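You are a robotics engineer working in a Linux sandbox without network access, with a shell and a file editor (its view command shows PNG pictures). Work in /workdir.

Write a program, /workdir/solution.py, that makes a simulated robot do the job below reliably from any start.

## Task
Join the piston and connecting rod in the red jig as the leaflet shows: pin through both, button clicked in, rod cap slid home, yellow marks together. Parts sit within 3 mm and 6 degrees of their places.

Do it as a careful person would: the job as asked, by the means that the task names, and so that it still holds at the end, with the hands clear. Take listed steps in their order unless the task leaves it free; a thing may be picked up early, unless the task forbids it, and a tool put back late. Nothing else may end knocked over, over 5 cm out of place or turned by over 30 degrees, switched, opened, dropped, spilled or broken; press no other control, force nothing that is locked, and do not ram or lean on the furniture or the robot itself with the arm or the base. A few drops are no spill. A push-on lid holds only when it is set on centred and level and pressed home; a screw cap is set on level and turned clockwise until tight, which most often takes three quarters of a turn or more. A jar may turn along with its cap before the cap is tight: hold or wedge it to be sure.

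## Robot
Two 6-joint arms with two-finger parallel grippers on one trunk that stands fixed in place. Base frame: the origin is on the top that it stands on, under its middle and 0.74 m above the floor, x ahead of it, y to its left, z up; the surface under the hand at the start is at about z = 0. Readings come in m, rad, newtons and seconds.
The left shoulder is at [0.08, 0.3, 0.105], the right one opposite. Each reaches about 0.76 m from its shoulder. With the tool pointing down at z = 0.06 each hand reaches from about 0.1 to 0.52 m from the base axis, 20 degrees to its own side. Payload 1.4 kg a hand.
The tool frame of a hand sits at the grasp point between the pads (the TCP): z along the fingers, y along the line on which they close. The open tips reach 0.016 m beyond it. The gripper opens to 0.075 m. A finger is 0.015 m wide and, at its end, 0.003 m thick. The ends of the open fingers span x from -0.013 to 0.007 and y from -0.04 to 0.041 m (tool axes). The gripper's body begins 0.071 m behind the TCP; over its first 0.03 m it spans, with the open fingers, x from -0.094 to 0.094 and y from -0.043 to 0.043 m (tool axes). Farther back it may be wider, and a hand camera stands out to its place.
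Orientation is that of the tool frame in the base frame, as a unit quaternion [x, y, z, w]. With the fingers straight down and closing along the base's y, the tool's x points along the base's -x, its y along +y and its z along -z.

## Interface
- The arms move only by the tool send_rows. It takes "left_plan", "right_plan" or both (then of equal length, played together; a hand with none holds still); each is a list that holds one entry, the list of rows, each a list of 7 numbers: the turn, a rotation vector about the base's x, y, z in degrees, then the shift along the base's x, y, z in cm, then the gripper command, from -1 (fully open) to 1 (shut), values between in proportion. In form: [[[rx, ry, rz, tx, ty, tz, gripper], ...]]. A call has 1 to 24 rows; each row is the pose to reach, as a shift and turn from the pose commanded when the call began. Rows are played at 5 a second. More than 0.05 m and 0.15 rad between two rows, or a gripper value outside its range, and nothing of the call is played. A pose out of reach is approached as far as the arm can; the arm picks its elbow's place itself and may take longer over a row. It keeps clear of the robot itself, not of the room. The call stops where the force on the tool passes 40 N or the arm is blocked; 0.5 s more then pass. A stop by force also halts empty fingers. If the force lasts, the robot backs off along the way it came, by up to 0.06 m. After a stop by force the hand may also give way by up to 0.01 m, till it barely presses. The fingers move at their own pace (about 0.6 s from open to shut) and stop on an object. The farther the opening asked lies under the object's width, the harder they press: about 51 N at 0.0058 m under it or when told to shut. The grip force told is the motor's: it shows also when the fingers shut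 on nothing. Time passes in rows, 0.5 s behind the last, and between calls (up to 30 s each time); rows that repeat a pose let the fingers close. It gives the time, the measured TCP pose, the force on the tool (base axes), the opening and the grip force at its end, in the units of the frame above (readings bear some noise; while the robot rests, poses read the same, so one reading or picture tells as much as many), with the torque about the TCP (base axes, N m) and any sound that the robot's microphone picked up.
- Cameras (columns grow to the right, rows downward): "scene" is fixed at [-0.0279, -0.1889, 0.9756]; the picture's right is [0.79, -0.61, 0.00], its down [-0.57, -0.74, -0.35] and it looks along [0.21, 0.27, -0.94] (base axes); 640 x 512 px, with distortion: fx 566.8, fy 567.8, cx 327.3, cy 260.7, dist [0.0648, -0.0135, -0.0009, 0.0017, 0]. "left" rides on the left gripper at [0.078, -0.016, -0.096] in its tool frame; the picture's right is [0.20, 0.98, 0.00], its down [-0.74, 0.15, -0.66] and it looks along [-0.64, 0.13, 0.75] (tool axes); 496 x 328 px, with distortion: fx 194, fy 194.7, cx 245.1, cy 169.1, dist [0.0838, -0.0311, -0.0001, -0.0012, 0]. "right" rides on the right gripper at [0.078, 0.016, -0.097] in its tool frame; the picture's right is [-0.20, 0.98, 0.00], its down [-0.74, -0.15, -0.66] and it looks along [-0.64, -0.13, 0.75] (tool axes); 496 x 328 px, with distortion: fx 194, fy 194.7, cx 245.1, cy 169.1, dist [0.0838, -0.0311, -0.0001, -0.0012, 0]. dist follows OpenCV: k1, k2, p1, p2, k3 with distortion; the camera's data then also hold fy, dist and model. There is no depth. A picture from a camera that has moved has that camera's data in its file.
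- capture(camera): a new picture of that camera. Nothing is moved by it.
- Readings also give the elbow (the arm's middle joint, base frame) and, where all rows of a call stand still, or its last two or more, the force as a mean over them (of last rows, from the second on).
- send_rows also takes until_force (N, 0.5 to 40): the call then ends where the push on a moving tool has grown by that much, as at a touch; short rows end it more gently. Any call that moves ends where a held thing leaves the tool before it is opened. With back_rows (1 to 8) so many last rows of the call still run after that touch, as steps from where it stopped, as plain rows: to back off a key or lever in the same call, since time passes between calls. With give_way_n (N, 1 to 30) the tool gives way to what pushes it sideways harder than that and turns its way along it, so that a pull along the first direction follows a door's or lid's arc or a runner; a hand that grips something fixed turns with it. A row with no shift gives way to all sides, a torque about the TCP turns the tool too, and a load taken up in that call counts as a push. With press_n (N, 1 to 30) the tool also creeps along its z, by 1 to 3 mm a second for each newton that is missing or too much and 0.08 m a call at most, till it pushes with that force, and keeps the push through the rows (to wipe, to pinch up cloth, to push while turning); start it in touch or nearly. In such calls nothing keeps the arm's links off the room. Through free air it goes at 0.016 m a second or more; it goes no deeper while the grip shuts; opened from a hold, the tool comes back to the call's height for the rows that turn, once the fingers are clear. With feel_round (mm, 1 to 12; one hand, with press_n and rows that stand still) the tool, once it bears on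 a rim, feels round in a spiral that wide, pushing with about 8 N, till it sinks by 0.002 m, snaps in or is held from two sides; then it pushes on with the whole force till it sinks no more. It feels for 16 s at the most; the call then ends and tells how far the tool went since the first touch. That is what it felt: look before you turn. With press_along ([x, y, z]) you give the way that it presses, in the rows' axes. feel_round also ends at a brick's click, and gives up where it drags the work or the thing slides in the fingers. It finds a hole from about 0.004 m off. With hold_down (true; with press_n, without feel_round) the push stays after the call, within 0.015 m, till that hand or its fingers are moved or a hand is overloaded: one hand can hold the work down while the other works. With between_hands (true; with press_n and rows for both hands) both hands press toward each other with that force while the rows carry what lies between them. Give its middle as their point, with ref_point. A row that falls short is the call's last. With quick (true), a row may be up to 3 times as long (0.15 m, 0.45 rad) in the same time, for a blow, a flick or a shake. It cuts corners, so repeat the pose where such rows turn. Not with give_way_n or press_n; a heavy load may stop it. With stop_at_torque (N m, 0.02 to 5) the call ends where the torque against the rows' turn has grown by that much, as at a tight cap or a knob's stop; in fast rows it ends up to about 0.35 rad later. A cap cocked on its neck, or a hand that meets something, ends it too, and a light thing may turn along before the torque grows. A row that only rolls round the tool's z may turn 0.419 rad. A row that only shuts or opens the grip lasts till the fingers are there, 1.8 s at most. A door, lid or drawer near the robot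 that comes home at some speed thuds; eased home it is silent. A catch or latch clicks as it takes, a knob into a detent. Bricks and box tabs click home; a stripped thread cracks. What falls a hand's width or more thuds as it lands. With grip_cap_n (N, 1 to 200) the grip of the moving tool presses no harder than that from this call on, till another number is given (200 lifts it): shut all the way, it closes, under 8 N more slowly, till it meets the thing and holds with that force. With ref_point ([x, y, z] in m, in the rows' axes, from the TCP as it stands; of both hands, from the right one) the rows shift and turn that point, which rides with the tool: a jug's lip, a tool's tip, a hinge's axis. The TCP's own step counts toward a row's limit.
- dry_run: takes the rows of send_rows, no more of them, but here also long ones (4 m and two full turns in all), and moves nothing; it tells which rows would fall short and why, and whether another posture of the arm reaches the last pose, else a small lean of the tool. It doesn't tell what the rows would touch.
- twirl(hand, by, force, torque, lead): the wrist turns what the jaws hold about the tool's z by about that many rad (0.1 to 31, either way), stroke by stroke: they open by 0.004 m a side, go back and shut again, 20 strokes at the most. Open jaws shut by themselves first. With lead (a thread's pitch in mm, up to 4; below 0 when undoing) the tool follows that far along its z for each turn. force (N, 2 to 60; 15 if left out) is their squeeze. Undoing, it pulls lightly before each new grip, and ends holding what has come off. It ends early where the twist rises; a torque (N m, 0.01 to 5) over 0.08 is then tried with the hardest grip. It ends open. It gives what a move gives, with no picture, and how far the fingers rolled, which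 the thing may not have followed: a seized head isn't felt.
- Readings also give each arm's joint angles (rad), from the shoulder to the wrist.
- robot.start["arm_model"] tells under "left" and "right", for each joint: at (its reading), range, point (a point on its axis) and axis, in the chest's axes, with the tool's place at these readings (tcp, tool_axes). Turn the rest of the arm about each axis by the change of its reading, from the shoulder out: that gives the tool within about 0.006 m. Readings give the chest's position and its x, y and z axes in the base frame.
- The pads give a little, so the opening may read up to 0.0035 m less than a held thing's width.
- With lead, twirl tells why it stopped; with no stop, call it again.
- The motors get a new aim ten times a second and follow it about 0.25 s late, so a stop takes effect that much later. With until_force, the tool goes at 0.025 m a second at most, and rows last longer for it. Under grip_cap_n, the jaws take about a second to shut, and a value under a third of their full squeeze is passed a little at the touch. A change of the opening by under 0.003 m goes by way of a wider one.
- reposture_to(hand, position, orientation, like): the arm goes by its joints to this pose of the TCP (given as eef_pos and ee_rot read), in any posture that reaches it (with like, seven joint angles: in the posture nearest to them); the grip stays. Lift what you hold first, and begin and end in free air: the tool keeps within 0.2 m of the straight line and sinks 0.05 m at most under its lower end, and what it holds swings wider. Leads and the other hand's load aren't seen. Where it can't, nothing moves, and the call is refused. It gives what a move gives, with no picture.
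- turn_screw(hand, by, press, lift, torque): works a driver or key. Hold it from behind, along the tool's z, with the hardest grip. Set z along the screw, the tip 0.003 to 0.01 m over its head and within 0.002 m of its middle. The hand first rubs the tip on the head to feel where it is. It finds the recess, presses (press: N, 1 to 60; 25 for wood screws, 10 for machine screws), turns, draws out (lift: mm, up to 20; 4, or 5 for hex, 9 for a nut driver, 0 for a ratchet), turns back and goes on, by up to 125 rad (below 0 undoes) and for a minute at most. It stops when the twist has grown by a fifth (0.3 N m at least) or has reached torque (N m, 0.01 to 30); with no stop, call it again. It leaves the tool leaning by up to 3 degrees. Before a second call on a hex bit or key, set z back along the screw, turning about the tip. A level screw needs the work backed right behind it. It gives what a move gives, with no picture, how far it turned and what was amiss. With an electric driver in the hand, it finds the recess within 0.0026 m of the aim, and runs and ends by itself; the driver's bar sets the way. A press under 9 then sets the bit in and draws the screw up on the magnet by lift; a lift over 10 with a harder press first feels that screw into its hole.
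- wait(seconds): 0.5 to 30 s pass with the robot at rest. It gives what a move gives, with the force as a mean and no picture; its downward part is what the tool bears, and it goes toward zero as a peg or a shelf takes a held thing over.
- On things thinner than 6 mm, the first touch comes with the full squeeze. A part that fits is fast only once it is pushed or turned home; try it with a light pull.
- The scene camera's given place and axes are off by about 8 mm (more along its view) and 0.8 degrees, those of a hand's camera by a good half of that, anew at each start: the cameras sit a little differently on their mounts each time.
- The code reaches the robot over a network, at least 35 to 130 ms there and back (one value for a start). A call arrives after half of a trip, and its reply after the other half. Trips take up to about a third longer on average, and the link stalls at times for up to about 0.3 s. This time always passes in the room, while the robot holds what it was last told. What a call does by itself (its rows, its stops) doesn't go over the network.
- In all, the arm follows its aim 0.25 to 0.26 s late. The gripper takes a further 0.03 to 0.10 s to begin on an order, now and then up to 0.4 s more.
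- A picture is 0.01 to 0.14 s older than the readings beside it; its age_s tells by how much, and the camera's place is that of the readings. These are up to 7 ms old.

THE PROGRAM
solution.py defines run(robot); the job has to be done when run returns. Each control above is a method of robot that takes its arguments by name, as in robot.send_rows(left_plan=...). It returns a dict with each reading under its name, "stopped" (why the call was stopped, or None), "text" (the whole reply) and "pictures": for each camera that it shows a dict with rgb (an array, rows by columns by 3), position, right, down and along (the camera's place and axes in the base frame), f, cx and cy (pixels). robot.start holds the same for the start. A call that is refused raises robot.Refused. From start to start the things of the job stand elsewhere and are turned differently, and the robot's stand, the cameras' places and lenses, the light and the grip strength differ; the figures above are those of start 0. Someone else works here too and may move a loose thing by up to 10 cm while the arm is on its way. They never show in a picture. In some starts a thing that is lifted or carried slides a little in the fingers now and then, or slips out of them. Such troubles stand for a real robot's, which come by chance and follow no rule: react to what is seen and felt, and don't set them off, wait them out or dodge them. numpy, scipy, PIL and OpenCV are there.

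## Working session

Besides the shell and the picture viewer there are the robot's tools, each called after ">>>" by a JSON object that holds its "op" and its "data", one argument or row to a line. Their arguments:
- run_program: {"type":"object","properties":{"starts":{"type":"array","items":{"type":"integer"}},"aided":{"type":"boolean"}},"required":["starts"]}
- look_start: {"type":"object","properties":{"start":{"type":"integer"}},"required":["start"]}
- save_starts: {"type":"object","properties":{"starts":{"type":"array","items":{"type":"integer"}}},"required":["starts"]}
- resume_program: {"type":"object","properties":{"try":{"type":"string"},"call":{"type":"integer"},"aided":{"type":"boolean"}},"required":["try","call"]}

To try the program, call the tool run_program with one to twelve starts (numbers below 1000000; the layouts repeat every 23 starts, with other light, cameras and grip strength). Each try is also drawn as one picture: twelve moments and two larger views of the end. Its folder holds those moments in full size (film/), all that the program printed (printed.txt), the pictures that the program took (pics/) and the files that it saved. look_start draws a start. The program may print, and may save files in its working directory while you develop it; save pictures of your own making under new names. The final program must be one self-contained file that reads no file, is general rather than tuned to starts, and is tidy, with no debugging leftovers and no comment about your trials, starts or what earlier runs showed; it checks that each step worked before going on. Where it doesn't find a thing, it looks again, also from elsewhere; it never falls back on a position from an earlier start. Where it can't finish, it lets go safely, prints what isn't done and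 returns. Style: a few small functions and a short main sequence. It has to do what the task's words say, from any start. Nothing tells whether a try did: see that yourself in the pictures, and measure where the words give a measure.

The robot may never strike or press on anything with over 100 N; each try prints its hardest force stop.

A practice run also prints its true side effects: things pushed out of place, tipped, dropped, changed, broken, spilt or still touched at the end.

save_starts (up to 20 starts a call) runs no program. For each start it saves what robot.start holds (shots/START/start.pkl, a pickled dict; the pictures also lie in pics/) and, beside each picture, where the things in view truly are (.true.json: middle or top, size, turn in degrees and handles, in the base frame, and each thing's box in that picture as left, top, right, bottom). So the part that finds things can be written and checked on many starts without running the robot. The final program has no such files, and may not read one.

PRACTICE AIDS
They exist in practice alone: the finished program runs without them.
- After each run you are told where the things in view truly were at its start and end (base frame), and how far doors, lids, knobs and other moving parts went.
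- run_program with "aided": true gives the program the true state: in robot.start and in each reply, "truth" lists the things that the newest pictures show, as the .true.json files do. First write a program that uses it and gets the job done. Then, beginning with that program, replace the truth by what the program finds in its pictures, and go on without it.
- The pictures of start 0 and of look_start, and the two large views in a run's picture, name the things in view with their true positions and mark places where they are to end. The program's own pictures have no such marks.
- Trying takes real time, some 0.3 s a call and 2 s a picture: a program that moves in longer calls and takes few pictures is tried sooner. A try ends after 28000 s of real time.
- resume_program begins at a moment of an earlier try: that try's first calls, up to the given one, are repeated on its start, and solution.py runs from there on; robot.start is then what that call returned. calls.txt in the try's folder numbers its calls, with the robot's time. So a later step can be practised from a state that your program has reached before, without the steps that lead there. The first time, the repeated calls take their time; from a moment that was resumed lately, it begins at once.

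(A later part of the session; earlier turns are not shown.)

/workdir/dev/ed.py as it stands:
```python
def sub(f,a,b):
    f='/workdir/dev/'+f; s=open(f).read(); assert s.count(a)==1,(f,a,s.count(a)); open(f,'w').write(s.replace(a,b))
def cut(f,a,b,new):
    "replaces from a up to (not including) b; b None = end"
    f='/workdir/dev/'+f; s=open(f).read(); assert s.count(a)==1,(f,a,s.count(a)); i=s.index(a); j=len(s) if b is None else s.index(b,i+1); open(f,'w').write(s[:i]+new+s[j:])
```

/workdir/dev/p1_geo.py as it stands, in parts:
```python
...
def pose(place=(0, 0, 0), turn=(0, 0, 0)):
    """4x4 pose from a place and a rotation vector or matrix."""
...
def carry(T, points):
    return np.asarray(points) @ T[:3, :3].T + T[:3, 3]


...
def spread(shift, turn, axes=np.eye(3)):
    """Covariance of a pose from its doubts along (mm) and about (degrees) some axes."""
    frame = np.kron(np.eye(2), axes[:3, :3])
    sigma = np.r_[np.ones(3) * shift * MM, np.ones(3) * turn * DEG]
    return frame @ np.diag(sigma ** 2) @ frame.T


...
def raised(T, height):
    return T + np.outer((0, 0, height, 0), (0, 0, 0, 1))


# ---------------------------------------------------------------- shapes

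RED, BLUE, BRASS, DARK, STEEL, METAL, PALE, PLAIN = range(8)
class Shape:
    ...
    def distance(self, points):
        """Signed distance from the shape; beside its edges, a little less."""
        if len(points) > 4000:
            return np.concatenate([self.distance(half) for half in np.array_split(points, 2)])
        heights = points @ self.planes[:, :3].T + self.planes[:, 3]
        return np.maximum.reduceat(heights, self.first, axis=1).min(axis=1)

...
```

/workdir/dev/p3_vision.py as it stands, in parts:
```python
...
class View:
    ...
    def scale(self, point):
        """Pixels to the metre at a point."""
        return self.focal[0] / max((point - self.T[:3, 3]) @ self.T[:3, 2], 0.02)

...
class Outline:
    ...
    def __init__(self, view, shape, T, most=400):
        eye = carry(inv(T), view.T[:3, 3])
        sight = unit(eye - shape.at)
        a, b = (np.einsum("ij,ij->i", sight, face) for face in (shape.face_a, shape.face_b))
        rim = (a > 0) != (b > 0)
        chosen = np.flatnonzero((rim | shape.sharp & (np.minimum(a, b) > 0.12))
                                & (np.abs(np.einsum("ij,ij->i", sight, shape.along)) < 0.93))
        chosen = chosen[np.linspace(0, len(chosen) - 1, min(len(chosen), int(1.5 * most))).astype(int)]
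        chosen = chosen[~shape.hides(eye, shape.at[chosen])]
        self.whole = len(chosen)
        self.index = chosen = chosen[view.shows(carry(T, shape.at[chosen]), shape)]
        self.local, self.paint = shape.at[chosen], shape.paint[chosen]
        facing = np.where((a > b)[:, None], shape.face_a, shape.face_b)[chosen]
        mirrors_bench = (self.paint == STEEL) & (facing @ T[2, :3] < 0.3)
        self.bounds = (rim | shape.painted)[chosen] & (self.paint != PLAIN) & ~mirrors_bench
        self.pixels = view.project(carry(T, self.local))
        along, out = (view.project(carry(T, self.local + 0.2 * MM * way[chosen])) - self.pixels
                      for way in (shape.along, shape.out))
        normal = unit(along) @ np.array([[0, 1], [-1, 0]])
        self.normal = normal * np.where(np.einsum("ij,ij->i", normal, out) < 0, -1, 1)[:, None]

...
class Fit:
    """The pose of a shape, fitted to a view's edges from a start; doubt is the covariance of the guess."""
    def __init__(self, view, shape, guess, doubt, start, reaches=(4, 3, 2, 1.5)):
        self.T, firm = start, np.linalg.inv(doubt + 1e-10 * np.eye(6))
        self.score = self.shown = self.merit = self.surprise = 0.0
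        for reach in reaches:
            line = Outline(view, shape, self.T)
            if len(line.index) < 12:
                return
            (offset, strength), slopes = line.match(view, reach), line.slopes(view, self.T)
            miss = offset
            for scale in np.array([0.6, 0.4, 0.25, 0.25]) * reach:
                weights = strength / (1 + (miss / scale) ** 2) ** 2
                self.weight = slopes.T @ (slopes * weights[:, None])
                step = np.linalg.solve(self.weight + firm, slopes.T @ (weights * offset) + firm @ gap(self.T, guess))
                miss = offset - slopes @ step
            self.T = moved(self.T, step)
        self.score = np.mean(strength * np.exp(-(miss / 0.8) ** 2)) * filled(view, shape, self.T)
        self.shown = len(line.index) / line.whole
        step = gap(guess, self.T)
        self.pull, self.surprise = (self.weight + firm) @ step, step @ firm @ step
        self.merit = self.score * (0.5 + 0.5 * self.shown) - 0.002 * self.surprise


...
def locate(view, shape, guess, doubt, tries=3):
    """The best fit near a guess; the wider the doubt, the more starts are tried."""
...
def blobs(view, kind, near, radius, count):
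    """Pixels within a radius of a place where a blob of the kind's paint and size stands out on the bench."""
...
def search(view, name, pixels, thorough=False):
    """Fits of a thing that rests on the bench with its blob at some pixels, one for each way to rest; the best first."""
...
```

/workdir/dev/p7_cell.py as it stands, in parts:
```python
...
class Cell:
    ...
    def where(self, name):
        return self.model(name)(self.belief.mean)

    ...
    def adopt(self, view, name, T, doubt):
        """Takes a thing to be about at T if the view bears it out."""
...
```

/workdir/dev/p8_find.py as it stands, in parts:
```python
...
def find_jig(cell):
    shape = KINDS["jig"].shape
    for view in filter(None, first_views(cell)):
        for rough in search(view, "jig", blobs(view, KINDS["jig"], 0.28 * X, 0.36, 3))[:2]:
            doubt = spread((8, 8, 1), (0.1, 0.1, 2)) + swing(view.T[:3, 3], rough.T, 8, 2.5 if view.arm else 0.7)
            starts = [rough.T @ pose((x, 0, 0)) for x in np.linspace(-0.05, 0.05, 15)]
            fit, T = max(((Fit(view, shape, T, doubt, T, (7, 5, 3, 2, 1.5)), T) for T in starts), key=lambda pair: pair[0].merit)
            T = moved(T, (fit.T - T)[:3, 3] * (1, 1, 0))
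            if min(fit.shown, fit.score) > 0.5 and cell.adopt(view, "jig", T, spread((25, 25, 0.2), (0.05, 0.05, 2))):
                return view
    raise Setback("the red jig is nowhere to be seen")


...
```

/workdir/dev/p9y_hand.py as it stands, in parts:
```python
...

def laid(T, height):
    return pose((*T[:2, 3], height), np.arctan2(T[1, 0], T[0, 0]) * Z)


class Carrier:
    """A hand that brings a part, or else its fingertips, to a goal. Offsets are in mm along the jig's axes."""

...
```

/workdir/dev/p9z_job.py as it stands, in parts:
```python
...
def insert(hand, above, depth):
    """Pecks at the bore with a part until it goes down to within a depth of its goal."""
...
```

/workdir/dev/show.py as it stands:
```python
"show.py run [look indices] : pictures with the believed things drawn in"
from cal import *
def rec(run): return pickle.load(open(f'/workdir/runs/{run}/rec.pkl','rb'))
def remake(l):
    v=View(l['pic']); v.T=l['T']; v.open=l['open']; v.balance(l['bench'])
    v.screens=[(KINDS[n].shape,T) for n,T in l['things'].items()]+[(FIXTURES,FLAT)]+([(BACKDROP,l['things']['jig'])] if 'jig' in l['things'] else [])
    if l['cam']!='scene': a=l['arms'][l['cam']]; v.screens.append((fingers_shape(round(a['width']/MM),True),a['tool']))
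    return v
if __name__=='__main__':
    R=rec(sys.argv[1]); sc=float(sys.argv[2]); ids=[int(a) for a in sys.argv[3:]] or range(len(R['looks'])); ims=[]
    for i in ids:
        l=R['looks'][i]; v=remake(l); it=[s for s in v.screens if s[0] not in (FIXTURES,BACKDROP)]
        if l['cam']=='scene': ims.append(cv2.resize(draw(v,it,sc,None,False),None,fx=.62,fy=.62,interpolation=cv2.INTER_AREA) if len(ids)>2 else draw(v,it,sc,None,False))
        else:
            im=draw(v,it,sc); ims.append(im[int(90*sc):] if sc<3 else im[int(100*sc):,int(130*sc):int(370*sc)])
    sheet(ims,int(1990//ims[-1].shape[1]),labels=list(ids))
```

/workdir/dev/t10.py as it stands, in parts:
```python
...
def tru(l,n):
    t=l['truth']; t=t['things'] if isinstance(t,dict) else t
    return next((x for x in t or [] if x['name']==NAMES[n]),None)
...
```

```bash
cd /workdir; ls runs | tail -8; for r in runs/018_*; do echo == $r; awk '/^STEP seat_piston/{p=1} /^STEP lay_rod/{p=0} p' $r/notes.txt | grep -v '^look' | sed -E 's/  +/ /g; s/\[ /[/g' | cut -c1-130 | head -24; done
```

```text
017_start3
017_start6
018_start0
018_start11
018_start12
018_start14
018_start3
018_start6
== runs/018_start0
STEP seat_piston call 44
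take piston left lean 10 open 62 c48 piston [0.29 0.385 0.038] tilt 1 | true off [-9. 2. -0.] tilt 1
 width 43.7 in hand [-1.5 0. -0.8 0. -5.6 0. ]
 arrive() c60 at [0.5 0.3 52.3] [0.5 -0.3 0.1] F[4.5 -0.3 0. ] w43.7 
 go((0,0,32),None) c61 at [1.6 0.9 32.8] [-0. -0. 0.1] F[-1.1 -0.4 0.2] w43.7 
 line_up((0,0,32),1.2) c63 at [-0.3 0.6 32.4] [-0.1 0.6 -1.4] F[-3.3 0.5 -3.5] w43.7 
 go((0,0,7),None) c64 at [0.5 -0.7 9.7] [0.1 -0.3 -0.5] F[2.3 -4.1 3.8] w43.7 
 line_up((0,0,7),) c69 at [1.7 -0.9 9.6] [-0.3 -0.1 0.4] F[-2.4 3. 2.2] w43.7 
 go((0,0,-3),(0,0,-3)) c70 at [1. -0.7 9.2] [0.5 -0.6 0.5] F[-1. -1.6 18.9] w43.7 
 go((-7,0,-2),(-1,0,-3)) c71 at [-1.2 -0.3 9.2] [0.1 -1.5 -0.3] F[-3.1 -3.6 17.8] w43.7 
 let_go(0.051000000000000004,) c74 at [0. 0. 0.] [-0. 0. -0.] F[-2.7 3.7 -3.4] w61.8 
relocate piston c78
after c84: piston [-20.3 -0.4 59.5] [0. 6.8 -0.1] 
STEP seat_piston call 84
take piston left lean 12 open 62 c87 piston [0.196 0.183 0.059] tilt 7 | true off [-9. 1. -0.] tilt 7
 width 43.7 in hand [-0.4 0. -1.2 0. -8.6 0. ]
 arrive() c96 at [-0. 0. 49.4] [-0.1 0.1 -0.1] F[1.7 -5. 1.1] w43.7 
 go((0,0,32),None) c97 at [0.4 0.7 31.4] [0.2 -0. 0.2] F[4.6 -1.5 1.2] w43.7 
 line_up((0,0,32),1.2) c98 at [0.4 0.2 31. ] [0.2 -0.1 0.2] F[4.6 -1.5 1.2] w43.7 
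 go((0,0,7),None) c99 at [0.4 0.2 22.5] [0.8 -0.6 0.1] F[0.6 -0.9 19.5] w43.5 
 line_up((0,0,7),) c104 at [0.3 -0.1 10.9] [-0. 0.1 -0.9] F[-5.1 3.2 6.2] w43.5 
 go((0,0,-3),(0,0,-3)) c105 at [0.5 -0.9 9.9] [0.8 -0.5 -1. ] F[-0.8 0. 22.2] w43.5 
 go((-7,0,-2),(-1,0,-3)) c106 at [-1.1 -1.5 8.9] [0.2 -1.2 -0.9] F[-2.1 -3.4 22.3] w43.5 
 let_go(0.051000000000000004,) c109 at [0. 0. 0.] [-0. 0. 0.] F[-4.1 1.7 -5.3] w61.6 
== runs/018_start11
STEP seat_piston call 74
take piston left lean 1 open 62 c78 piston [0.346 0.323 0.037] tilt 1 | true off [0. -6. -1.] tilt 1
 width 43.7 in hand [-0.1 0. -2.2 0. 2. 0. ]
 arrive() c89 at [-1.2 -0.6 52. ] [0.1 0.4 -0.4] F[1.6 1.1 0.4] w43.7 
 go((0,0,32),None) c90 at [1.1 -0.3 32.6] [0.1 -0.2 -0.3] F[2.2 -1.8 0.7] w43.7 
 line_up((0,0,32),1.2) c93 at [0.2 -0.4 32.5] [0.3 0.3 -0.3] F[1.4 -0.6 -2.7] w43.7 
 go((0,0,7),None) c94 at [-1.2 -0.4 8.1] [0.3 0. -0.1] F[-0.4 -0.7 1.7] w43.7 
 line_up((0,0,7),) c99 at [-0.7 -0.9 8.2] [0.3 0.1 -0.1] F[-4.1 3.7 -2. ] w43.7 
 go((0,0,-3),(0,0,-3)) c100 at [-0.5 -0.3 -0.2] [0.1 0.2 0.2] F[-1. 1.7 7.9] w43.7 
 go((-7,0,-2),(-1,0,-3)) c101 at [-2.8 0.4 -0.4] [0.2 -0.5 -0. ] F[4.9 -6.7 3.6] w43.7 
 let_go(0.051000000000000004,) c104 at [0. 0. 0.] [0. 0. 0.] F[-0.5 0.8 -3.6] w61.7 
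after c109: piston [-26.8 -0.1 51.7] [0.3 -0. -0.2] 
== runs/018_start12
STEP seat_piston call 46
take piston left lean 9 open 62 c50 piston [0.399 0.259 0.036] tilt 1 | true off [-3. 3. -2.] tilt 1
 width 43.7 in hand [0.8 0. 0.3 0. -1.1 0. ]
set_down lean 10 at [0.364 0.326 0.038] tilt 0
 arrive() c61 at [1.3 -0.1 51.7] [0.6 -0.1 0.1] F[-0.1 -1.4 0.2] w43.7 
 go((0,0,6),) c62 at [0.2 0.1 7.6] [0.4 0. -0. ] F[-0.4 -1.3 1.3] w43.7 
 go((0,0,-2),(0,0,-1)) c63 at [1. -1.4 -1.7] [-0.3 -0.2 -0. ] F[1. -1. 5.1] w43.7 
 let_go() c65 at [0. 0. 0.] [-0. 0. -0.] F[0.1 -0.3 -3.7] w61.7 
relocate piston c65
confirm True c69 piston [0.36 0.325 0.037] tilt 1 | true off [-5. 2. -1.] tilt 1
take piston left lean 10 open 62 c69 piston [0.36 0.325 0.037] tilt 1 | true off [-5. 2. -1.] tilt 1
 width 43.9 in hand [0.9 0. 0.2 0. -2.6 0. ]
 arrive() c80 at [-0.2 1. 50.1] [0.1 0.4 0.3] F[1.6 0.2 0.5] w43.7 
 go((0,0,32),None) c81 at [-0.1 -0.1 31.3] [0.2 -0.1 0.3] F[4.5 -3.9 1. ] w43.7 
 line_up((0,0,32),1.2) c82 at [0.4 -0.2 31.4] [0.3 -0.1 0.1] F[4.5 -3.9 1. ] w43.7 
 go((0,0,7),None) c83 at [0.5 -0.7 9.3] [0.2 -0.1 -0.2] F[-0.5 -0.5 4.8] w43.7 
 line_up((0,0,7),) c88 at [1.2 -0.9 9.1] [0.3 0.1 0.3] F[-4.3 3.8 -0.1] w43.7 
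 go((0,0,-3),(0,0,-3)) c89 at [0.5 -0.5 8.4] [0.1 -0. 0.3] F[0. -2.3 18.6] w43.7 
 go((-7,0,-2),(-1,0,-3)) c90 at [-1.7 0.1 8.4] [0.5 -1.4 0.3] F[2.3 -5.8 9.7] w43.7 
 let_go(0.051000000000000004,) c93 at [0. 0. 0.] [-0. 0. -0.] F[0. -0.1 -4.2] w61.7 
relocate piston c97
after c103: piston [-19.8 0.2 58.2] [0.6 8.6 -0. ] 
STEP seat_piston call 103
take piston left lean 13 open 62 c105 piston [0.253 0.133 0.058] tilt 9 | true off [-2. 1. -1.] tilt 8
== runs/018_start14
STEP seat_piston call 50
take piston left lean 1 open 62 c53 piston [0.294 0.414 0.04 ] tilt 1 | true off [-9. -1. 2.] tilt 1
 width 43.7 in hand [-0.1 0. 1.1 0. 3.7 0. ]
set_down lean 0 at [0.136 0.07 0.038] tilt 0
 arrive() c64 at [-0.9 2.1 51.5] [0.2 0.2 0.8] F[1.8 1.8 0. ] w43.7 
 go((0,0,6),) c65 at [-0.1 0.3 6.2] [-0.2 0.1 0.1] F[1. 0.8 1.6] w43.7 
 go((0,0,-2),(0,0,-1)) c66 at [-1. -0.6 1.7] [-0.2 0.2 -0.1] F[1.8 0.8 7.9] w43.7 
 let_go() c68 at [0. 0. 0.] [0. 0. -0.] F[0.5 0.3 -4.1] w61.7 
relocate piston c68
confirm True c72 piston [0.138 0.07 0.04 ] tilt 1 | true off [-7. -0. 2.] tilt 1
take piston left lean 10 open 62 c72 piston [0.138 0.07 0.04 ] tilt 1 | true off [-7. -0. 2.] tilt 1
 width 43.7 in hand [1.7 0. -0.8 0. 0.4 0. ]
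 arrive() c84 at [0.4 -0.6 52.7] [0.3 0.1 -0.6] F[0. -1.3 0.1] w43.7 
 go((0,0,32),None) c85 at [1.1 -0.6 33.2] [0.4 -0.2 -0.3] F[-2. -0.4 0.8] w43.7 
 line_up((0,0,32),1.2) c90 at [0.2 0.4 32.2] [0.6 0.6 -0.3] F[-2.2 2.7 -2.2] w43.7 
 go((0,0,7),None) c91 at [-1.5 -0.9 6.7] [0.1 0.7 -0. ] F[-2.6 -0.8 1.3] w43.7 
 line_up((0,0,7),) c96 at [-0.5 -0.7 7.2] [0.2 0.8 0. ] F[3.8 -1.9 -3.7] w43.7 
 go((0,0,-3),(0,0,-3)) c97 at [-1.6 -1.6 0.8] [-0.1 0.4 0.2] F[0.6 -0.7 11.1] w43.7 
 go((-7,0,-2),(-1,0,-3)) c98 at [-3.9 -1.3 1.5] [-0.1 -0.7 -0. ] F[2.4 -6. 3.9] w43.7 
 let_go(0.051000000000000004,) c101 at [0. 0. 0.] [-0. 0. -0.] F[0. 0.1 -3.9] w61.7 
after c105: piston [-26.6 -0.1 50.5] [-0.2 0.3 0. ] 
== runs/018_start3
STEP seat_piston call 42
take piston left lean 10 open 62 c45 piston [0.256 0.173 0.038] tilt 2 | true off [9. -2. -0.] tilt 1
 width 43.7 in hand [-0.3 0. -0.2 0. -1.1 0. ]
 arrive() c56 at [-2.5 0.8 51.4] [0.1 0.3 0.1] F[-3.8 6.7 -7. ] w43.7 
 go((0,0,32),None) c57 at [0.2 -1. 32.7] [-0.1 -0.1 0.2] F[1.2 0.8 0.1] w43.7 
 line_up((0,0,32),1.2) c58 at [0. -1.1 32.7] [-0.1 -0.1 0.2] F[1.2 0.8 0.1] w43.7 
 go((0,0,7),None) c59 at [0.5 0.5 9.6] [0.2 -0.3 0.1] F[-0.1 1.2 3.1] w43.7 
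 line_up((0,0,7),) c64 at [0.9 -0. 9.5] [0.3 -0.2 -0.1] F[-3.2 4. 0. ] w43.7 
 go((0,0,-3),(0,0,-3)) c65 at [1.1 -0.5 8.5] [0.2 -0.1 -0.1] F[2.5 -1.5 17.3] w43.7 
 go((-7,0,-2),(-1,0,-3)) c66 at [-1.9 1.3 9. ] [0.9 -1.5 -0. ] F[2.4 -5.7 8.9] w43.7 
 let_go(0.051000000000000004,) c69 at [0. 0. 0.] [-0. -0. -0.] F[0.4 0.5 -4.1] w61.7 
relocate piston c74
after c80: piston [-20.9 0.3 58.5] [0.9 7. 0.1] 
STEP seat_piston call 80
take piston left lean 22 open 62 c85 piston [0.263 0.08 0.058] tilt 7 | true off [8. -2. -1.] tilt 7
 width 43.7 in hand [0. 0. 0. 0. 3.5 0. ]
 arrive() c98 at [0.6 -0.4 51.6] [0.1 0.1 0.1] F[2. -6. 1.1] w43.7 
 go((0,0,32),None) c99 at [0.9 -0.4 32.6] [0.1 0.2 -0. ] F[0.7 -3.9 1.5] w43.7 
 line_up((0,0,32),1.2) c100 at [0.5 -0.3 32.7] [0.1 0.1 0.1] F[0.7 -3.9 1.5] w43.7 
 go((0,0,7),None) c101 at [-0.5 -0.3 4.7] [-0.4 0.3 0. ] F[-0.2 0.6 1.7] w43.7 
 line_up((0,0,7),) c106 at [-1.1 0. 6.4] [-0.3 -0. 0.7] F[2. -1.8 -3.8] w43.7 
 go((0,0,-3),(0,0,-3)) c107 at [-1.2 0.6 0.6] [-0.1 0.3 0.6] F[1.2 -2.1 12.5] w43.7 
 go((-7,0,-2),(-1,0,-3)) c108 at [-3.2 -0.1 1.1] [0.8 -0.6 -0. ] F[4.1 -6.5 2.7] w43.7 
 let_go(0.051000000000000004,) c111 at [0. 0. 0.] [-0. -0. -0.] F[-0.3 0.3 -5.1] w61.7 
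== runs/018_start6
STEP seat_piston call 154
take piston left lean 4 open 62 c156 piston [0.165 0.23 0.04 ] tilt 4 | true off [-9. -1. 2.] tilt 4
 width 43.8 in hand [0.3 0. 0.4 0. 7.3 0. ]
 arrive() c167 at [1.4 -1.7 52.4] [0.4 -0.2 -0.3] F[-7. 3.1 -6.5] w43.8 
 go((0,0,32),None) c168 at [1.2 -0.2 34.1] [0.6 -0.4 -0.1] F[-0.9 -1.6 0.1] w43.8 
 line_up((0,0,32),1.2) c172 at [0.6 -0.3 33.2] [0.7 0.2 -0.6] F[-1.6 1.5 -0.8] w43.8 
 go((0,0,7),None) c173 at [-0.4 -1.1 9.3] [-0.1 0.1 0.1] F[-0.1 -1.2 4.6] w43.8 
 line_up((0,0,7),) c178 at [1. -0.9 8.8] [-0.1 0.1 -0.1] F[-5. 3. 1.3] w43.8 
 go((0,0,-3),(0,0,-3)) c179 at [0. 0.1 8. ] [-0. 0.1 -0. ] F[0.6 -0.7 17.2] w43.8 
 go((-7,0,-2),(-1,0,-3)) c180 at [-2.4 0.2 8.2] [0.5 -1.3 0.1] F[3.9 -5.5 11.5] w43.8 
 let_go(0.051000000000000004,) c183 at [0. 0. 0.] [-0. 0. -0.] F[-0.2 -0.2 -4.3] w61.8 
after c188: piston [-25.5 0.4 49.3] [-0.4 2.2 -0.9] 
```

```bash
cd /workdir; for r in runs/018_*; do echo == $r; awk '/^STEP slide_cap/{p=1;b=""} /^STEP (lay_cap|retire)/{p=0} p{b=b"\n"$0} END{print b}' $r/notes.txt | grep -v '^look' | sed -E 's/  +/ /g; s/\[ /[/g; s/after.*cap \[/after cap [/' | cut -c1-150 | head -24; done
```

```text
== runs/018_start0

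STEP slide_cap call 353
take cap right lean 10 open 22 c353 cap [0.195 -0.018 0.051] tilt 0 | true off [-6. -0. -4.] tilt 5
 width 11.1 in hand [-1.9 0. 0.3 0. -7.5 0. ]
 go((37,0,2.5),None) c359 at [42.2 0.4 -1.2] [-0.6 -1. 0. ] F[-3.4 -7.6 0. ] w11.1 
 line_up((37,0,2.5),0.7) c364 at [38.1 1.9 2.5] [-0.2 0.9 -0.5] F[1. 0.8 -0.2] w11.1 
 go((35,0,-0.5),(0,0,-0.5)) c365 at [36.7 1.7 -0.5] [0.3 0.1 -0.1] F[-1.8 -7.3 0.2] w11.1 
 go((23,0,0),(-1.5,0.0,-0.5)) c366 at [26.3 1.5 -0.5] [0.1 -0.8 -0.5] F[-0.4 -10.1 0. ] w11.1 
 go((-3,0,0),(-2,0,0)) c367 at [-2.1 1.5 -0.2] [0.2 -0. -0.4] F[0. -9.7 0.6] w11.1 
 press((-8,0,-1),) c369 at [-1.8 2.8 -0.3] [0.3 0. 0. ] F[0.1 0. -0.8] w11.1 
 let_go(0.051000000000000004,) c372 at [0. 0. 0.] [-0. -0. -0.] F[-1.1 0. -4.7] w21.9 
after cap [112.6 -0.1 51.5] [0.1 0.3 -0.3] rod[83. -1. -1.]t0 pin[4. -0. -1.]t0 but[4. -0. 31.]t0 cap[159. -2. -0.]t0
== runs/018_start11

STEP slide_cap call 277
take cap right lean 0 open 22 c277 cap [0.247 -0.118 0.051] tilt 0 | true off [-8. -5. -1.] tilt 0
 width 12.4 in hand [-3. 0. 1.7 0. -1. 0. ]
 go((37,0,2.5),None) c287 at [44.6 -0.2 -1.5] [0.2 -1.7 1.4] F[-4.6 -6.6 -3.6] w11.7 
 line_up((37,0,2.5),0.7) c292 at [44.8 0. -0.5] [-0.2 -1.4 0. ] F[2.6 1.2 -1.2] w10.8 
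 go((35,0,-0.5),(0,0,-0.5)) c293 at [40.9 -0.3 -0.8] [0.1 -1.2 0.4] F[-4.6 -8. -1.7] w10.8 
 go((23,0,0),(-1.5,0.0,-0.5)) c294 at [24.2 -0.2 -0.6] [0.4 -0.2 0.3] F[-6.3 -9. -1.6] w10.7 
 go((-3,0,0),(-2,0,0)) c295 at [5.2 0. -0.1] [-0.2 -1.2 0.7] F[-4.1 -11.7 -3.1] w10.6 
 press((-8,0,-1),) c297 at [-0. 0.2 0.3] [0.1 -0.1 1.3] F[0.1 -1.2 -1.4] w10.6 
 let_go(0.051000000000000004,) c300 at [0. 0. 0.] [-0. -0. -0.] F[0.7 0.3 -3.4] w22.6 
after cap [113.7 0.4 51.3] [0.3 0.3 -2.2] rod[82. 2. -1.]t0 pin[4. 0. -1.]t0 but[4. -0. 31.]t0 cap[160. 3. 0.]t0
== runs/018_start12

STEP slide_cap call 322
take cap right lean 9 open 22 c322 cap [0.252 -0.061 0.051] tilt 1 | true off [-1. 2. -4.] tilt 5
 width 10.7 in hand [-0.9 0. 0.8 0. 4.3 0. ]
 go((37,0,2.5),None) c329 at [39.4 -1.3 0.3] [-0.7 -0.2 -0.3] F[-5.2 -7. 0.1] w10.7 
 line_up((37,0,2.5),0.7) c334 at [36.1 0.6 1.6] [0.1 -0.4 0.2] F[-0.4 -0.8 1.2] w10.5 
 go((35,0,-0.5),(0,0,-0.5)) c335 at [36. 0.8 -0.1] [0.1 -0.1 -0.2] F[3.4 2.6 1.9] w10.5 
 go((23,0,0),(-1.5,0.0,-0.5)) c336 at [26.8 1. -1. ] [0.4 -0.9 -0.4] F[-2.7 -8.3 1.8] w10.5 
 go((-3,0,0),(-2,0,0)) c337 at [-1.9 0.9 -0.1] [0. -0.1 -0.4] F[-3.2 -10.2 -0.3] w10.5 
 press((-8,0,-1),) c339 at [-1.6 1.6 -0.1] [0.3 -0.2 -0.2] F[1. -0.1 0.2] w10.5 
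 let_go(0.051000000000000004,) c342 at [0. 0. 0.] [-0. -0. -0.] F[-1. -0.3 -5. ] w22.6 
after cap [112.4 0.1 51.3] [0.1 0.2 -0.2] rod[82. -1. -1.]t0 pin[4. -0. -1.]t0 but[4. -0. 31.]t0 cap[159. -2. 0.]t0
== runs/018_start14

STEP slide_cap call 329
take cap right lean 0 open 22 c329 cap [0.244 -0.063 0.051] tilt 0 | true off [-6. 1. -4.] tilt 5
 width 11.1 in hand [-2.2 0. 4. 0. -11.4 0. ]
 go((37,0,2.5),None) c339 at [41.8 -1. -0.8] [-0.7 -1.2 -0.4] F[-5. -6.2 0.5] w11.1 
 line_up((37,0,2.5),0.7) c343 at [36.5 0.2 2. ] [0.3 0.3 0.3] F[3.5 3.2 -0.5] w11.1 
 go((35,0,-0.5),(0,0,-0.5)) c344 at [34.9 0.6 1.1] [-0. -0.1 0.1] F[-3.6 -5.4 1.2] w10.9 
 go((23,0,0),(-1.5,0.0,-0.5)) c345 at [28.6 0.7 1. ] [0.2 -0.8 0.3] F[-4.5 -10.1 0.7] w10.9 
 go((23,4,0),(-1.5,1.5,-0.5)) c346 at [28.6 1. 1.2] [-0.3 -1.3 0.3] F[-8.7 -9.8 2. ] w10.9 
 go((23,-4,0),(-1.5,-1.5,-0.5)) c347 at [28.4 -1.1 1.3] [0.3 -0.5 -0.1] F[7.5 2.3 4.8] w10.9 
 go((23,6.0,0),(-1.5,2.25,-0.5)) c348 at [20.5 1.5 1.5] [-0.5 0.3 0.4] F[-9.9 -7.6 0.5] w10.9 
 go((-3,0,0),(-2,0,0)) c349 at [-2.1 1.1 1.4] [-0.1 -0.2 -0.1] F[-6. -9.8 0.1] w10.9 
 press((-8,0,-1),) c351 at [-2.3 0.7 2. ] [-0.1 -0.1 0.3] F[2.1 1.4 1.4] w10.9 
 let_go(0.051000000000000004,) c354 at [0. 0. 0.] [-0. -0. -0.] F[-0.5 0.5 -3.7] w23.0 
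after cap [112.5 0.4 49.5] [-0.1 0.3 0.3] rod[83. -1. -1.]t0 pin[4. -0. -1.]t0 but[4. 0. 31.]t0 cap[158. -2. -1.]t0
== runs/018_start3

STEP slide_cap call 270
take cap right lean 10 open 22 c270 cap [0.262 -0.115 0.051] tilt 0 | true off [6. -3. -1.] tilt 0
 width 10.1 in hand [-2.1 0. 0.9 0. -2.3 0. ]
 go((37,0,2.5),None) c276 at [41.7 0.3 -0.5] [0.3 -1.2 0.4] F[-3.4 -6.2 -3.4] w10.1 
 line_up((37,0,2.5),0.7) c281 at [37.3 0.5 1.7] [0.7 0.5 0.1] F[1.5 0.4 -0.2] w9.8 
 go((35,0,-0.5),(0,0,-0.5)) c282 at [34.9 0.4 -1.2] [0.2 -0.2 0.1] F[-4. -5.2 -3. ] w9.8 
 go((23,0,0),(-1.5,0.0,-0.5)) c283 at [20.3 0.9 -1. ] [0.2 0.4 -0.2] F[-2.9 -8. -3.8] w9.8 
 go((-3,0,0),(-2,0,0)) c284 at [-1.9 0.6 -1. ] [0.2 -0.4 0. ] F[-3.6 -9.1 -4.1] w9.8 
 press((-8,0,-1),) c286 at [-1.4 0.4 -1.1] [0.1 -0.5 0.1] F[-1.3 -1.9 -2.1] w9.8 
 let_go(0.051000000000000004,) c289 at [0. 0. 0.] [-0. -0. -0.] F[1. -0.1 -4.2] w22.8 
after cap [112.1 0.1 51.4] [0.1 0.1 0.3] rod[82. 1. -1.]t0 pin[4. 0. -1.]t0 but[4. -0. 31.]t0 cap[158. 2. -0.]t0
== runs/018_start6

STEP slide_cap call 789
take cap right lean 0 open 18 c789 cap [0.24 -0.064 0.051] tilt 0 | true off [-10. 0. -4.] tilt 5
 width 10.8 in hand [-3.1 0. 6. 0. -10.3 0. ]
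 go((37,0,2.5),None) c799 at [42.2 0.9 -1.6] [-0.2 -1. 0.1] F[0.5 -1.5 -5.4] w10.8 
 line_up((37,0,2.5),0.7) c804 at [39.6 1.8 3.4] [-0.1 -1.1 -0. ] F[1.2 -2. 3.2] w10.7 
 go((35,0,-0.5),(0,0,-0.5)) c805 at [35.6 1.4 2.3] [0.7 0.1 0.2] F[6.3 3.7 4.1] w10.8 
 go((23,0,0),(-1.5,0.0,-0.5)) c806 at [28.4 1.6 2.2] [0.2 -1.1 0.4] F[-3.5 -10.7 2.7] w10.7 
 go((23,4,0),(-1.5,1.5,-0.5)) c807 at [29.4 2.4 2. ] [0. -1.4 0.2] F[-9.3 -9.2 4.8] w10.7 
 go((23,-4,0),(-1.5,-1.5,-0.5)) c808 at [28.2 0.1 2.1] [0.8 -0.5 0.2] F[8. 0.4 4.9] w10.7 
 go((23,6.0,0),(-1.5,2.25,-0.5)) c809 at [28.7 2.7 2.1] [0.1 -1.6 0.9] F[-9.5 -8.7 3.4] w10.7 
 go((23,-6.0,0),(-1.5,-2.25,-0.5)) c810 at [21.9 -0.2 2.2] [1.4 0.8 0.3] F[7.5 2.3 2.1] w10.7 
 go((-3,0,0),(-2,0,0)) c811 at [-2.6 1.5 2.6] [0.4 -0.2 0.1] F[-3.5 -9.6 0.4] w10.7 
 press((-8,0,-1),) c813 at [-2.5 2. 3.2] [0.7 -0.3 0.6] F[0.3 -0.7 1. ] w10.7 
 let_go(0.051000000000000004,) c816 at [0. 0. 0.] [-0. -0. -0.] F[-0.3 -0.3 -4.4] w22.7 
after cap [113.5 0.1 47.8] [0.1 0.5 -0.1] rod[83. 1. -2.]t0 pin[4. 0. -1.]t0 but[4. 0. 31.]t0 cap[158. 1. -1.]t0
```

```bash
cd /workdir/dev; cat t24.py t23.py t21.py; ls -la /tmp/ds*.pkl
```

```text
"benchmark: close-up search and tracking against the oracle poses"
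from t10 import *
import lib
def wrong(n,A,B):
    m=KINDS[n].shape.middle; d=np.linalg.norm(carry(A,m)-carry(B,m))*1000
    if n=='pin': a=min(angle(A[:3,2],B[:3,2]),angle(A[:3,2],-B[:3,2]))
    elif n=='button': a=angle(A[:3,2],B[:3,2])
    else: a=np.linalg.norm(gap(A,B)[3:])/DEG
    return d,a
def cases(k,step=1):
    D=pickle.load(open(f'/tmp/ds{k}.pkl','rb'))
    for d in D[::step]:
        if d['l']['cam']=='scene': continue
        v=None
        for n,(T,s,sh) in d['O'].items():
            v=v or remake(d['l']); base=getattr(v,'base',None) or list(v.screens); v.base=base
            if sh>.7 and s>KINDS[n].sure+.05 and v.scale(T[:3,3])>750:
                v.screens=base+[(KINDS[m].shape,d['O'][m][0]) for m in ("rod","piston","cap","button","pin")[:("rod","piston","cap","button","pin").index(n)] if m in d['O']]
                yield d,v,n,T,s
if __name__=='__main__':
    mode=sys.argv[2]; rng=np.random.default_rng(1); S=collections.defaultdict(list); bad=[]; only=sys.argv[4:] 
    for d,v,n,T,s in cases(sys.argv[1],int(sys.argv[3])):
        if only and n not in only: continue
        k=KINDS[n]; t0=time.time()
        if mode=='search':
            F=search(v,n,carry(T,k.shape.middle)+rng.normal(size=3)*(.008,.008,0),.05+k.shape.radius,2,5)
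            F=[f for f in F if np.mean(np.min([s_.distance(carry(inv(B),carry(f.T,k.shape.at[::5]))) for s_,B in v.screens],axis=0)<-2*MM)<.12]
            f=F[0] if F else None
        else:
            doubt=resting_doubt(n,T,5,6); G=moved(T,rng.multivariate_normal(np.zeros(6),1.5*doubt)); f=locate(v,k.shape,G,doubt+spread(1.5,.5))
        e=wrong(n,f.T,T) if f else (99,99); ok=e[0]<5 and e[1]<15
        S[n].append((ok,not ok and bool(f) and f.score>k.sure,time.time()-t0))
        if not ok: bad.append((d['run'],d['i'],n,round(s,2),f and round(f.score,2),np.round(e),f and f.T))
    for n,r in S.items(): r=np.array(r); print(n,len(r),'ok %.2f falsely sure %.2f time %.2f'%tuple(r.mean(0)))
    pickle.dump(bad,open(f'/tmp/bad{sys.argv[1]}.pkl','wb'))
"t23 run thing scale half calls... : crops round a thing, looks chosen by call number"
from t10 import *
R=rec(sys.argv[1]); n=sys.argv[2]; sc=float(sys.argv[3]); half=int(sys.argv[4]); ims=[]; lab=[]
for a in sys.argv[5:]:
    plain=a.endswith('p'); c=int(a.rstrip('p')); l=min(R['looks'],key=lambda l:abs(l['call']-c)); v=remake(l)
    T=l['things'].get(n); p=carry(T,KINDS[n].shape.middle) if T is not None else np.array(tru(l,n)['centre'])
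    ims.append(draw(v,[] if plain else [s for s in v.screens if s[0] not in (FIXTURES,BACKDROP)],sc,(p,half))); lab.append(f"c{l['call']}")
sheet(ims,max(1,int(1990//ims[0].shape[1])),labels=lab)
"planner on the true layouts"
import lib
from t10 import *
def layout(s):
    st=pickle.load(open(f'/workdir/shots/{s}/start.pkl','rb'))
    class Rb: start=st; Refused=ValueError
    cell=Cell(Rb()); f=f'/workdir/dev/jig{s}.npy'; f='/tmp/jig%d.npy'%s
    if not os.path.exists(f):
        best=None
        for k in (s,s+23):
            if not os.path.exists(f'/workdir/shots/{k}'): continue
            st=pickle.load(open(f'/workdir/shots/{k}/start.pkl','rb')); v=View(st['pictures']['scene'])
            for n,sd in (('left',1),('right',-1)): v.cover(arm_balls(sd,np.array(st[n+'_joint angles'])[JOINTS],hand_balls(sd,.075)))
            v.screens=[(FIXTURES,FLAT)]; v.balance(np.median(v.bench_colours(),axis=0))
            for r in search(v,'jig',np.array([.28,0,0]),.36,3)[:1]:
                g=max((Fit(v,KINDS['jig'].shape,T,spread((10,10,.1),(.1,.1,2)),T) for T in [r.T@pose((x,0,0)) for x in np.linspace(-.05,.05,15)]),key=lambda f:f.merit)
                if best is None or g.merit>best.merit: best=g
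        np.save(f,best.T if best else np.zeros((4,4)))
    J=np.load(f)
    if not J.any(): return None
    J=pose((*J[:2,3],0),np.arctan2(J[1,0],J[0,0])*Z); t=truths(s)
    def put(n,T): cell.belief.put(n,T,spread(1,1)); cell.known.append(n)
    put('jig',J)
    for n,(p,_,_) in FURNITURE.items(): put(n,J@pose(np.array(p)*MM))
    if 'leaflet' in t: x=t['leaflet']; L=pose((*x['centre'][:2],0),x['yaw']*DEG*Z)@pose((0,-.05,0)); cell.belief.mean['leaflet']=L
    for n in PARTS:
        x=t.get(NAMES[n])
        if not x: print(s,'no',n); continue
        A=spin(Z,x['yaw'])@spin(X if n=='piston' and x['centre'][2]>.03 else Y,x['tilt']*(x['tilt']>6)); T=resting(KINDS[n].shape,[A])[0]
        put(n,moved(T,(x['centre']-carry(T,KINDS[n].shape.middle))*(1,1,0)))
    cell.choose_rests(); return cell
if __name__=='__main__':
  for s in map(int,sys.argv[1:]):
    cell=layout(s)
    if not cell: print(s,'no jig'); continue
    J=cell.where('jig'); o=f'{s}: '
    for n,g,fin in (('piston',(-28,0,50.5),(-31,0,50.5)),('rod',(20,0,50.3),(-31,0,50.3)),('pin',(-31,0,80.5),None),('button',(-31,0,84),(-31,0,81)),('cap',(146,0,50.3),(108,0,50.3))):
        if n not in cell.known: continue
        t0=time.time(); o+=f' | {n[:3]} '
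        try:
            for k in range(5):
                a,b,done=plan(cell,n,J@pose(np.array(g)*MM)); le=lambda h:angle((h.pose@h.grip)[:3,2],-Z)
                o+=f"{a.arm.name[0].upper()}{le(a):.0f}/{le(b):.0f}"+(f"o{(min(a.opening,b.opening)-a.width)*1000:.0f}" if min(a.opening,b.opening)-a.width<.015 else '')+' '
                if done: break
                T=b.pose
                if n=='button':
                    tl=angle(T[:3,2],Z); T=T@spin(Y,-20 if 10<tl<30 else -15 if tl>100 else 0)
                cell.belief.mean[n]=T
        except Setback as e: o+='FAIL '
        o+=f'({time.time()-t0:.0f}s)'
        if fin: cell.belief.mean[n]=J@pose(np.array(fin)*MM)
        else: cell.forget(n)
    print(o,flush=True)
-rw-r--r-- 1 agent agent 133616370 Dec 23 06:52 /tmp/ds0.pkl
-rw-r--r-- 1 agent agent 126405146 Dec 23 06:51 /tmp/ds1.pkl
```

```bash
cd /workdir/dev; cat t10.py; cat t27.py | head -40; cp -r /workdir/dev /workdir/old/dev_c6 2>/dev/null; du -sh /workdir/old /workdir/runs; df -h /workdir | tail -1
```

```text
from show import *
NAMES={'piston':'piston','rod':'connecting rod','pin':'gudgeon pin','button':'pin button','cap':'rod cap'}
def tru(l,n):
    t=l['truth']; t=t['things'] if isinstance(t,dict) else t
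    return next((x for x in t or [] if x['name']==NAMES[n]),None)
if __name__=='__main__':
  for run in sys.argv[1:]:
    R=rec(run)
    E=np.array([(m['goal']-m['q'])*m['heading'] for m in R['moves']])*1000; print('short mrad',E.mean(0),E.std(0)); print(R['moves'][-1]['friction']*1000,R['moves'][-1]['bias']*1000)
    print({k:(v*1000).round() for k,v in R['looks'][-1]['mean'].items() if k in('left','right')})
    J=R['looks'][-1]['things']; print({n:(carry(inv(J['jig']),T[:3,3])*1000).round() for n,T in J.items()},J['jig'][:3,3])
    for i,l in enumerate(R['looks']):
        if 'jig' not in l['things']: continue
        v=remake(l); out=f"{i:2d} {l['cam'][0]} "; t0=time.time()
        for n in PARTS:
            F=search(v,n,carry(l['things']['jig'],[.07,0,0]),.55); t=tru(l,n)
            out+=f'| {n[:3]}'+('* ' if t else '  ')
            for f in F[:2]:
                e=np.linalg.norm(carry(f.T,KINDS[n].shape.middle)-t['centre'])*1000 if t else 999
                if f.merit>.28 or e<15: out+=f"{f.merit:.2f}/{f.shown:.1f}"+(f"e{e:.0f} " if e<40 else 'X ')
        print(out,f'{time.time()-t0:.0f}s')
"pictures of the benchmark's failures"
from t24 import *
ims=[];lab=[]
for k in (0,1):
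    B={(b[0],b[1],b[2]):b for b in pickle.load(open(f'/tmp/bad{k}.pkl','rb'))}
    for d,v,n,T,s in cases(k):
        b=B.get((d['run'],d['i'],n))
        if b and n==sys.argv[1]:
            sh=KINDS[n].shape; h=int(sh.radius*v.scale(T[:3,3])*1.5); sc=120/h; c=(carry(T,sh.middle),h)
            ims+=[draw(v,[(sh,T)],sc,c),draw(v,[(sh,b[6])] if b[6] is not None else [],sc,c)]; lab+=[f"{d['run'][9:]}.{d['i']} {s:.2f} f{filled(v,sh,T):.2f}",f'{b[4]}']
sheet(ims,8,labels=lab)
25M	/workdir/old
1.7G	/workdir/runs
/dev/vda        252G  3.5G   78G   5% /
```

```bash
cd /workdir/dev; export OMP_NUM_THREADS=1; cat > /tmp/e1.py <<'EOF'
import sys; sys.path.insert(0,'/workdir/dev')
from ed import *
# 1 jig flat
sub('p9y_hand.py','''def laid(T, height):
    return pose((*T[:2, 3], height), np.arctan2(T[1, 0], T[0, 0]) * Z)


''','')
sub('p1_geo.py','''# ---------------------------------------------------------------- shapes
''','''def laid(T, height):
    return pose((*T[:2, 3], height), np.arctan2(T[1, 0], T[0, 0]) * Z)


# ---------------------------------------------------------------- shapes
''')
sub('p1_geo.py','''(0, 0, 0, 1))


def laid''','''(0, 0, 0, 1))


def laid''')
cut('p8_find.py','''            starts = [rough.T @''','''                return view''','''            starts = [laid(rough.T, 0) @ pose((x, 0, 0)) for x in np.linspace(-0.05, 0.05, 15)]
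            fit = max((Fit(view, shape, T, doubt, T, (7, 5, 3, 2, 1.5)) for T in starts), key=merit_of)
            if min(fit.shown, fit.score) > 0.5 and cell.adopt(view, "jig", laid(fit.T, 0), spread((25, 25, 0.2), (0.05, 0.05, 2))):
''')
# 4 faint edges
sub('p3_vision.py','''        self.bounds = (rim''','''        self.clear = np.where(mirrors_bench & rim[chosen], 0.35, 1)
        self.bounds = (rim''')
sub('p3_vision.py','''self.score = np.mean(strength * np.exp(-(miss / 0.8) ** 2)) * filled''','''self.score = np.average(strength * np.exp(-(miss / 0.8) ** 2), weights=line.clear) * filled''')
EOF
python /tmp/e1.py; cat show.py; grep -n "pin=" /workdir/runs/018_start6/notes.txt | head -40 | sed -E 's/ (crad|sock|leaf|fing|jig)=[^ ]*//g'
```

```text
"show.py run [look indices] : pictures with the believed things drawn in"
from cal import *
def rec(run): return pickle.load(open(f'/workdir/runs/{run}/rec.pkl','rb'))
def remake(l):
    v=View(l['pic']); v.T=l['T']; v.open=l['open']; v.balance(l['bench'])
    v.screens=[(KINDS[n].shape,T) for n,T in l['things'].items()]+[(FIXTURES,FLAT)]+([(BACKDROP,l['things']['jig'])] if 'jig' in l['things'] else [])
    if l['cam']!='scene': a=l['arms'][l['cam']]; v.screens.append((fingers_shape(round(a['width']/MM),True),a['tool']))
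    return v
if __name__=='__main__':
    R=rec(sys.argv[1]); sc=float(sys.argv[2]); ids=[int(a) for a in sys.argv[3:]] or range(len(R['looks'])); ims=[]
    for i in ids:
        l=R['looks'][i]; v=remake(l); it=[s for s in v.screens if s[0] not in (FIXTURES,BACKDROP)]
        if l['cam']=='scene': ims.append(cv2.resize(draw(v,it,sc,None,False),None,fx=.62,fy=.62,interpolation=cv2.INTER_AREA) if len(ids)>2 else draw(v,it,sc,None,False))
        else:
            im=draw(v,it,sc); ims.append(im[int(90*sc):] if sc<3 else im[int(100*sc):,int(130*sc):int(370*sc)])
    sheet(ims,int(1990//ims[-1].shape[1]),labels=list(ids))
207:look 111 right c380 rod=0.48/0.7/1 pist=0.49/0.5/0 butt=0.70/1.0/7 pin=0.39/1.0/6
208:look 112 right c382 pin=0.47/1.0/9
209:look 113 right c385 pin=0.46/1.0/6
241:look 137 right c443 pin=0.51/1.0/4
243:look 138 right c445 pin=0.39/1.0/4
244:look 139 right c448 butt=0.53/0.3/0 pin=0.47/1.0/7
245:look 140 right c450 pin=0.36/1.0/1
253:look 143 right c457 pin=0.54/1.0/2
255:look 144 right c459 pin=0.50/1.0/4
257:look 145 right c465 pin=0.60/0.7/2
258:look 146 right c468 pist=0.43/0.8/3 pin=0.57/0.8/1
261:look 147 right c470 pist=0.47/0.7/1 pin=0.64/0.7/1
```

```bash
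cd /workdir/dev; export OMP_NUM_THREADS=1; cat > t31.py <<'EOF'
"t31 part step runs : scores of true fits (bench / elsewhere) and of false finds"
from t10 import *
n=sys.argv[1]; k=KINDS[n]; step=int(sys.argv[2]); A=[];B=[];C=[]
for run in sys.argv[3:]:
    R=rec(run); a=[];b=[];c=[]
    for i,l in enumerate(R['looks']):
        if l['cam']=='scene' or 'jig' not in l['things']: continue
        t=tru(l,n); T=l['things'].get(n); v=None
        if T is not None and t and np.linalg.norm(carry(T,k.shape.middle)-t['centre'])<.018:
            v=remake(l); held=any(x['held']==n for x in l['arms'].values())
            f=locate(v,k.shape,T,spread(2,2))
            if f.shown>.5 and v.scale(T[:3,3])>700: (b if held else a if t['centre'][2]<.045 else []).append(f.score)
        if i%step==0:
            v=v or remake(l)
            for f in search(v,n,blobs(v,k,carry(l['things']['jig'],[.07,0,0]),.6,4)):
                free=np.mean(np.min([s_.distance(carry(inv(B_),carry(f.T,k.shape.at[::5]))) for s_,B_ in v.screens if s_ is not k.shape],axis=0)<-2*MM)<.12
                if free and (not t or np.linalg.norm(carry(f.T,k.shape.middle)-t['centre'])>.03): c.append((round(f.merit,2),l['call'],f.way))
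    q=lambda x:np.percentile(x,[0,25,50,100]).round(2) if x else ''
    print(run,'bench',len(a),q(a),'held',len(b),q(b),'false',len(c),[(float(x[0]),x[1],x[2]) for x in sorted(c)[::-1][:5]],flush=True)
EOF
python t31.py pin 3 018_start0 018_start3 018_start6 & python t31.py pin 3 018_start11 018_start12 018_start14; wait
```

```text
018_start11 bench 2 [0.77 0.78 0.8  0.83] held 3 [0.81 0.82 0.83 0.83] false 159 [(0.41, 171, 1), (0.39, 17, 1), (0.38, 32, 1), (0.37, 32, 1), (0.36, 245, 0)]
018_start0 bench 12 [0.44 0.49 0.54 0.64] held 4 [0.54 0.54 0.57 0.61] false 183 [(0.49, 18, 1), (0.36, 18, 1), (0.34, 244, 1), (0.34, 40, 1), (0.32, 342, 0)]
018_start12 bench 2 [0.73 0.75 0.77 0.8 ] held 3 [0.39 0.52 0.66 0.87] false 178 [(0.39, 61, 0), (0.37, 25, 1), (0.34, 278, 0), (0.34, 25, 0), (0.33, 18, 1)]
018_start3 bench 2 [0.7  0.7  0.71 0.73] held 3 [0.83 0.84 0.85 0.86] false 152 [(0.44, 190, 1), (0.44, 10, 1), (0.39, 109, 0), (0.38, 17, 0), (0.36, 270, 1)]
018_start14 bench 8 [0.61 0.62 0.63 0.7 ] held 3 [0.72 0.73 0.73 0.75] false 174 [(0.43, 318, 1), (0.32, 28, 1), (0.32, 20, 1), (0.31, 279, 0), (0.31, 170, 0)]
018_start6 bench 9 [0.41 0.48 0.5  0.61] held 3 [0.6  0.61 0.62 0.65] false 423 [(0.43, 470, 1), (0.38, 423, 0), (0.36, 574, 0), (0.36, 292, 0), (0.34, 585, 1)]
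```

```bash
cd /workdir/dev; export OMP_NUM_THREADS=1; python t23.py 018_start6 pin 7 34 382p 382 443p 443 457p 457 465p 465 
```

```text
(no output)
```

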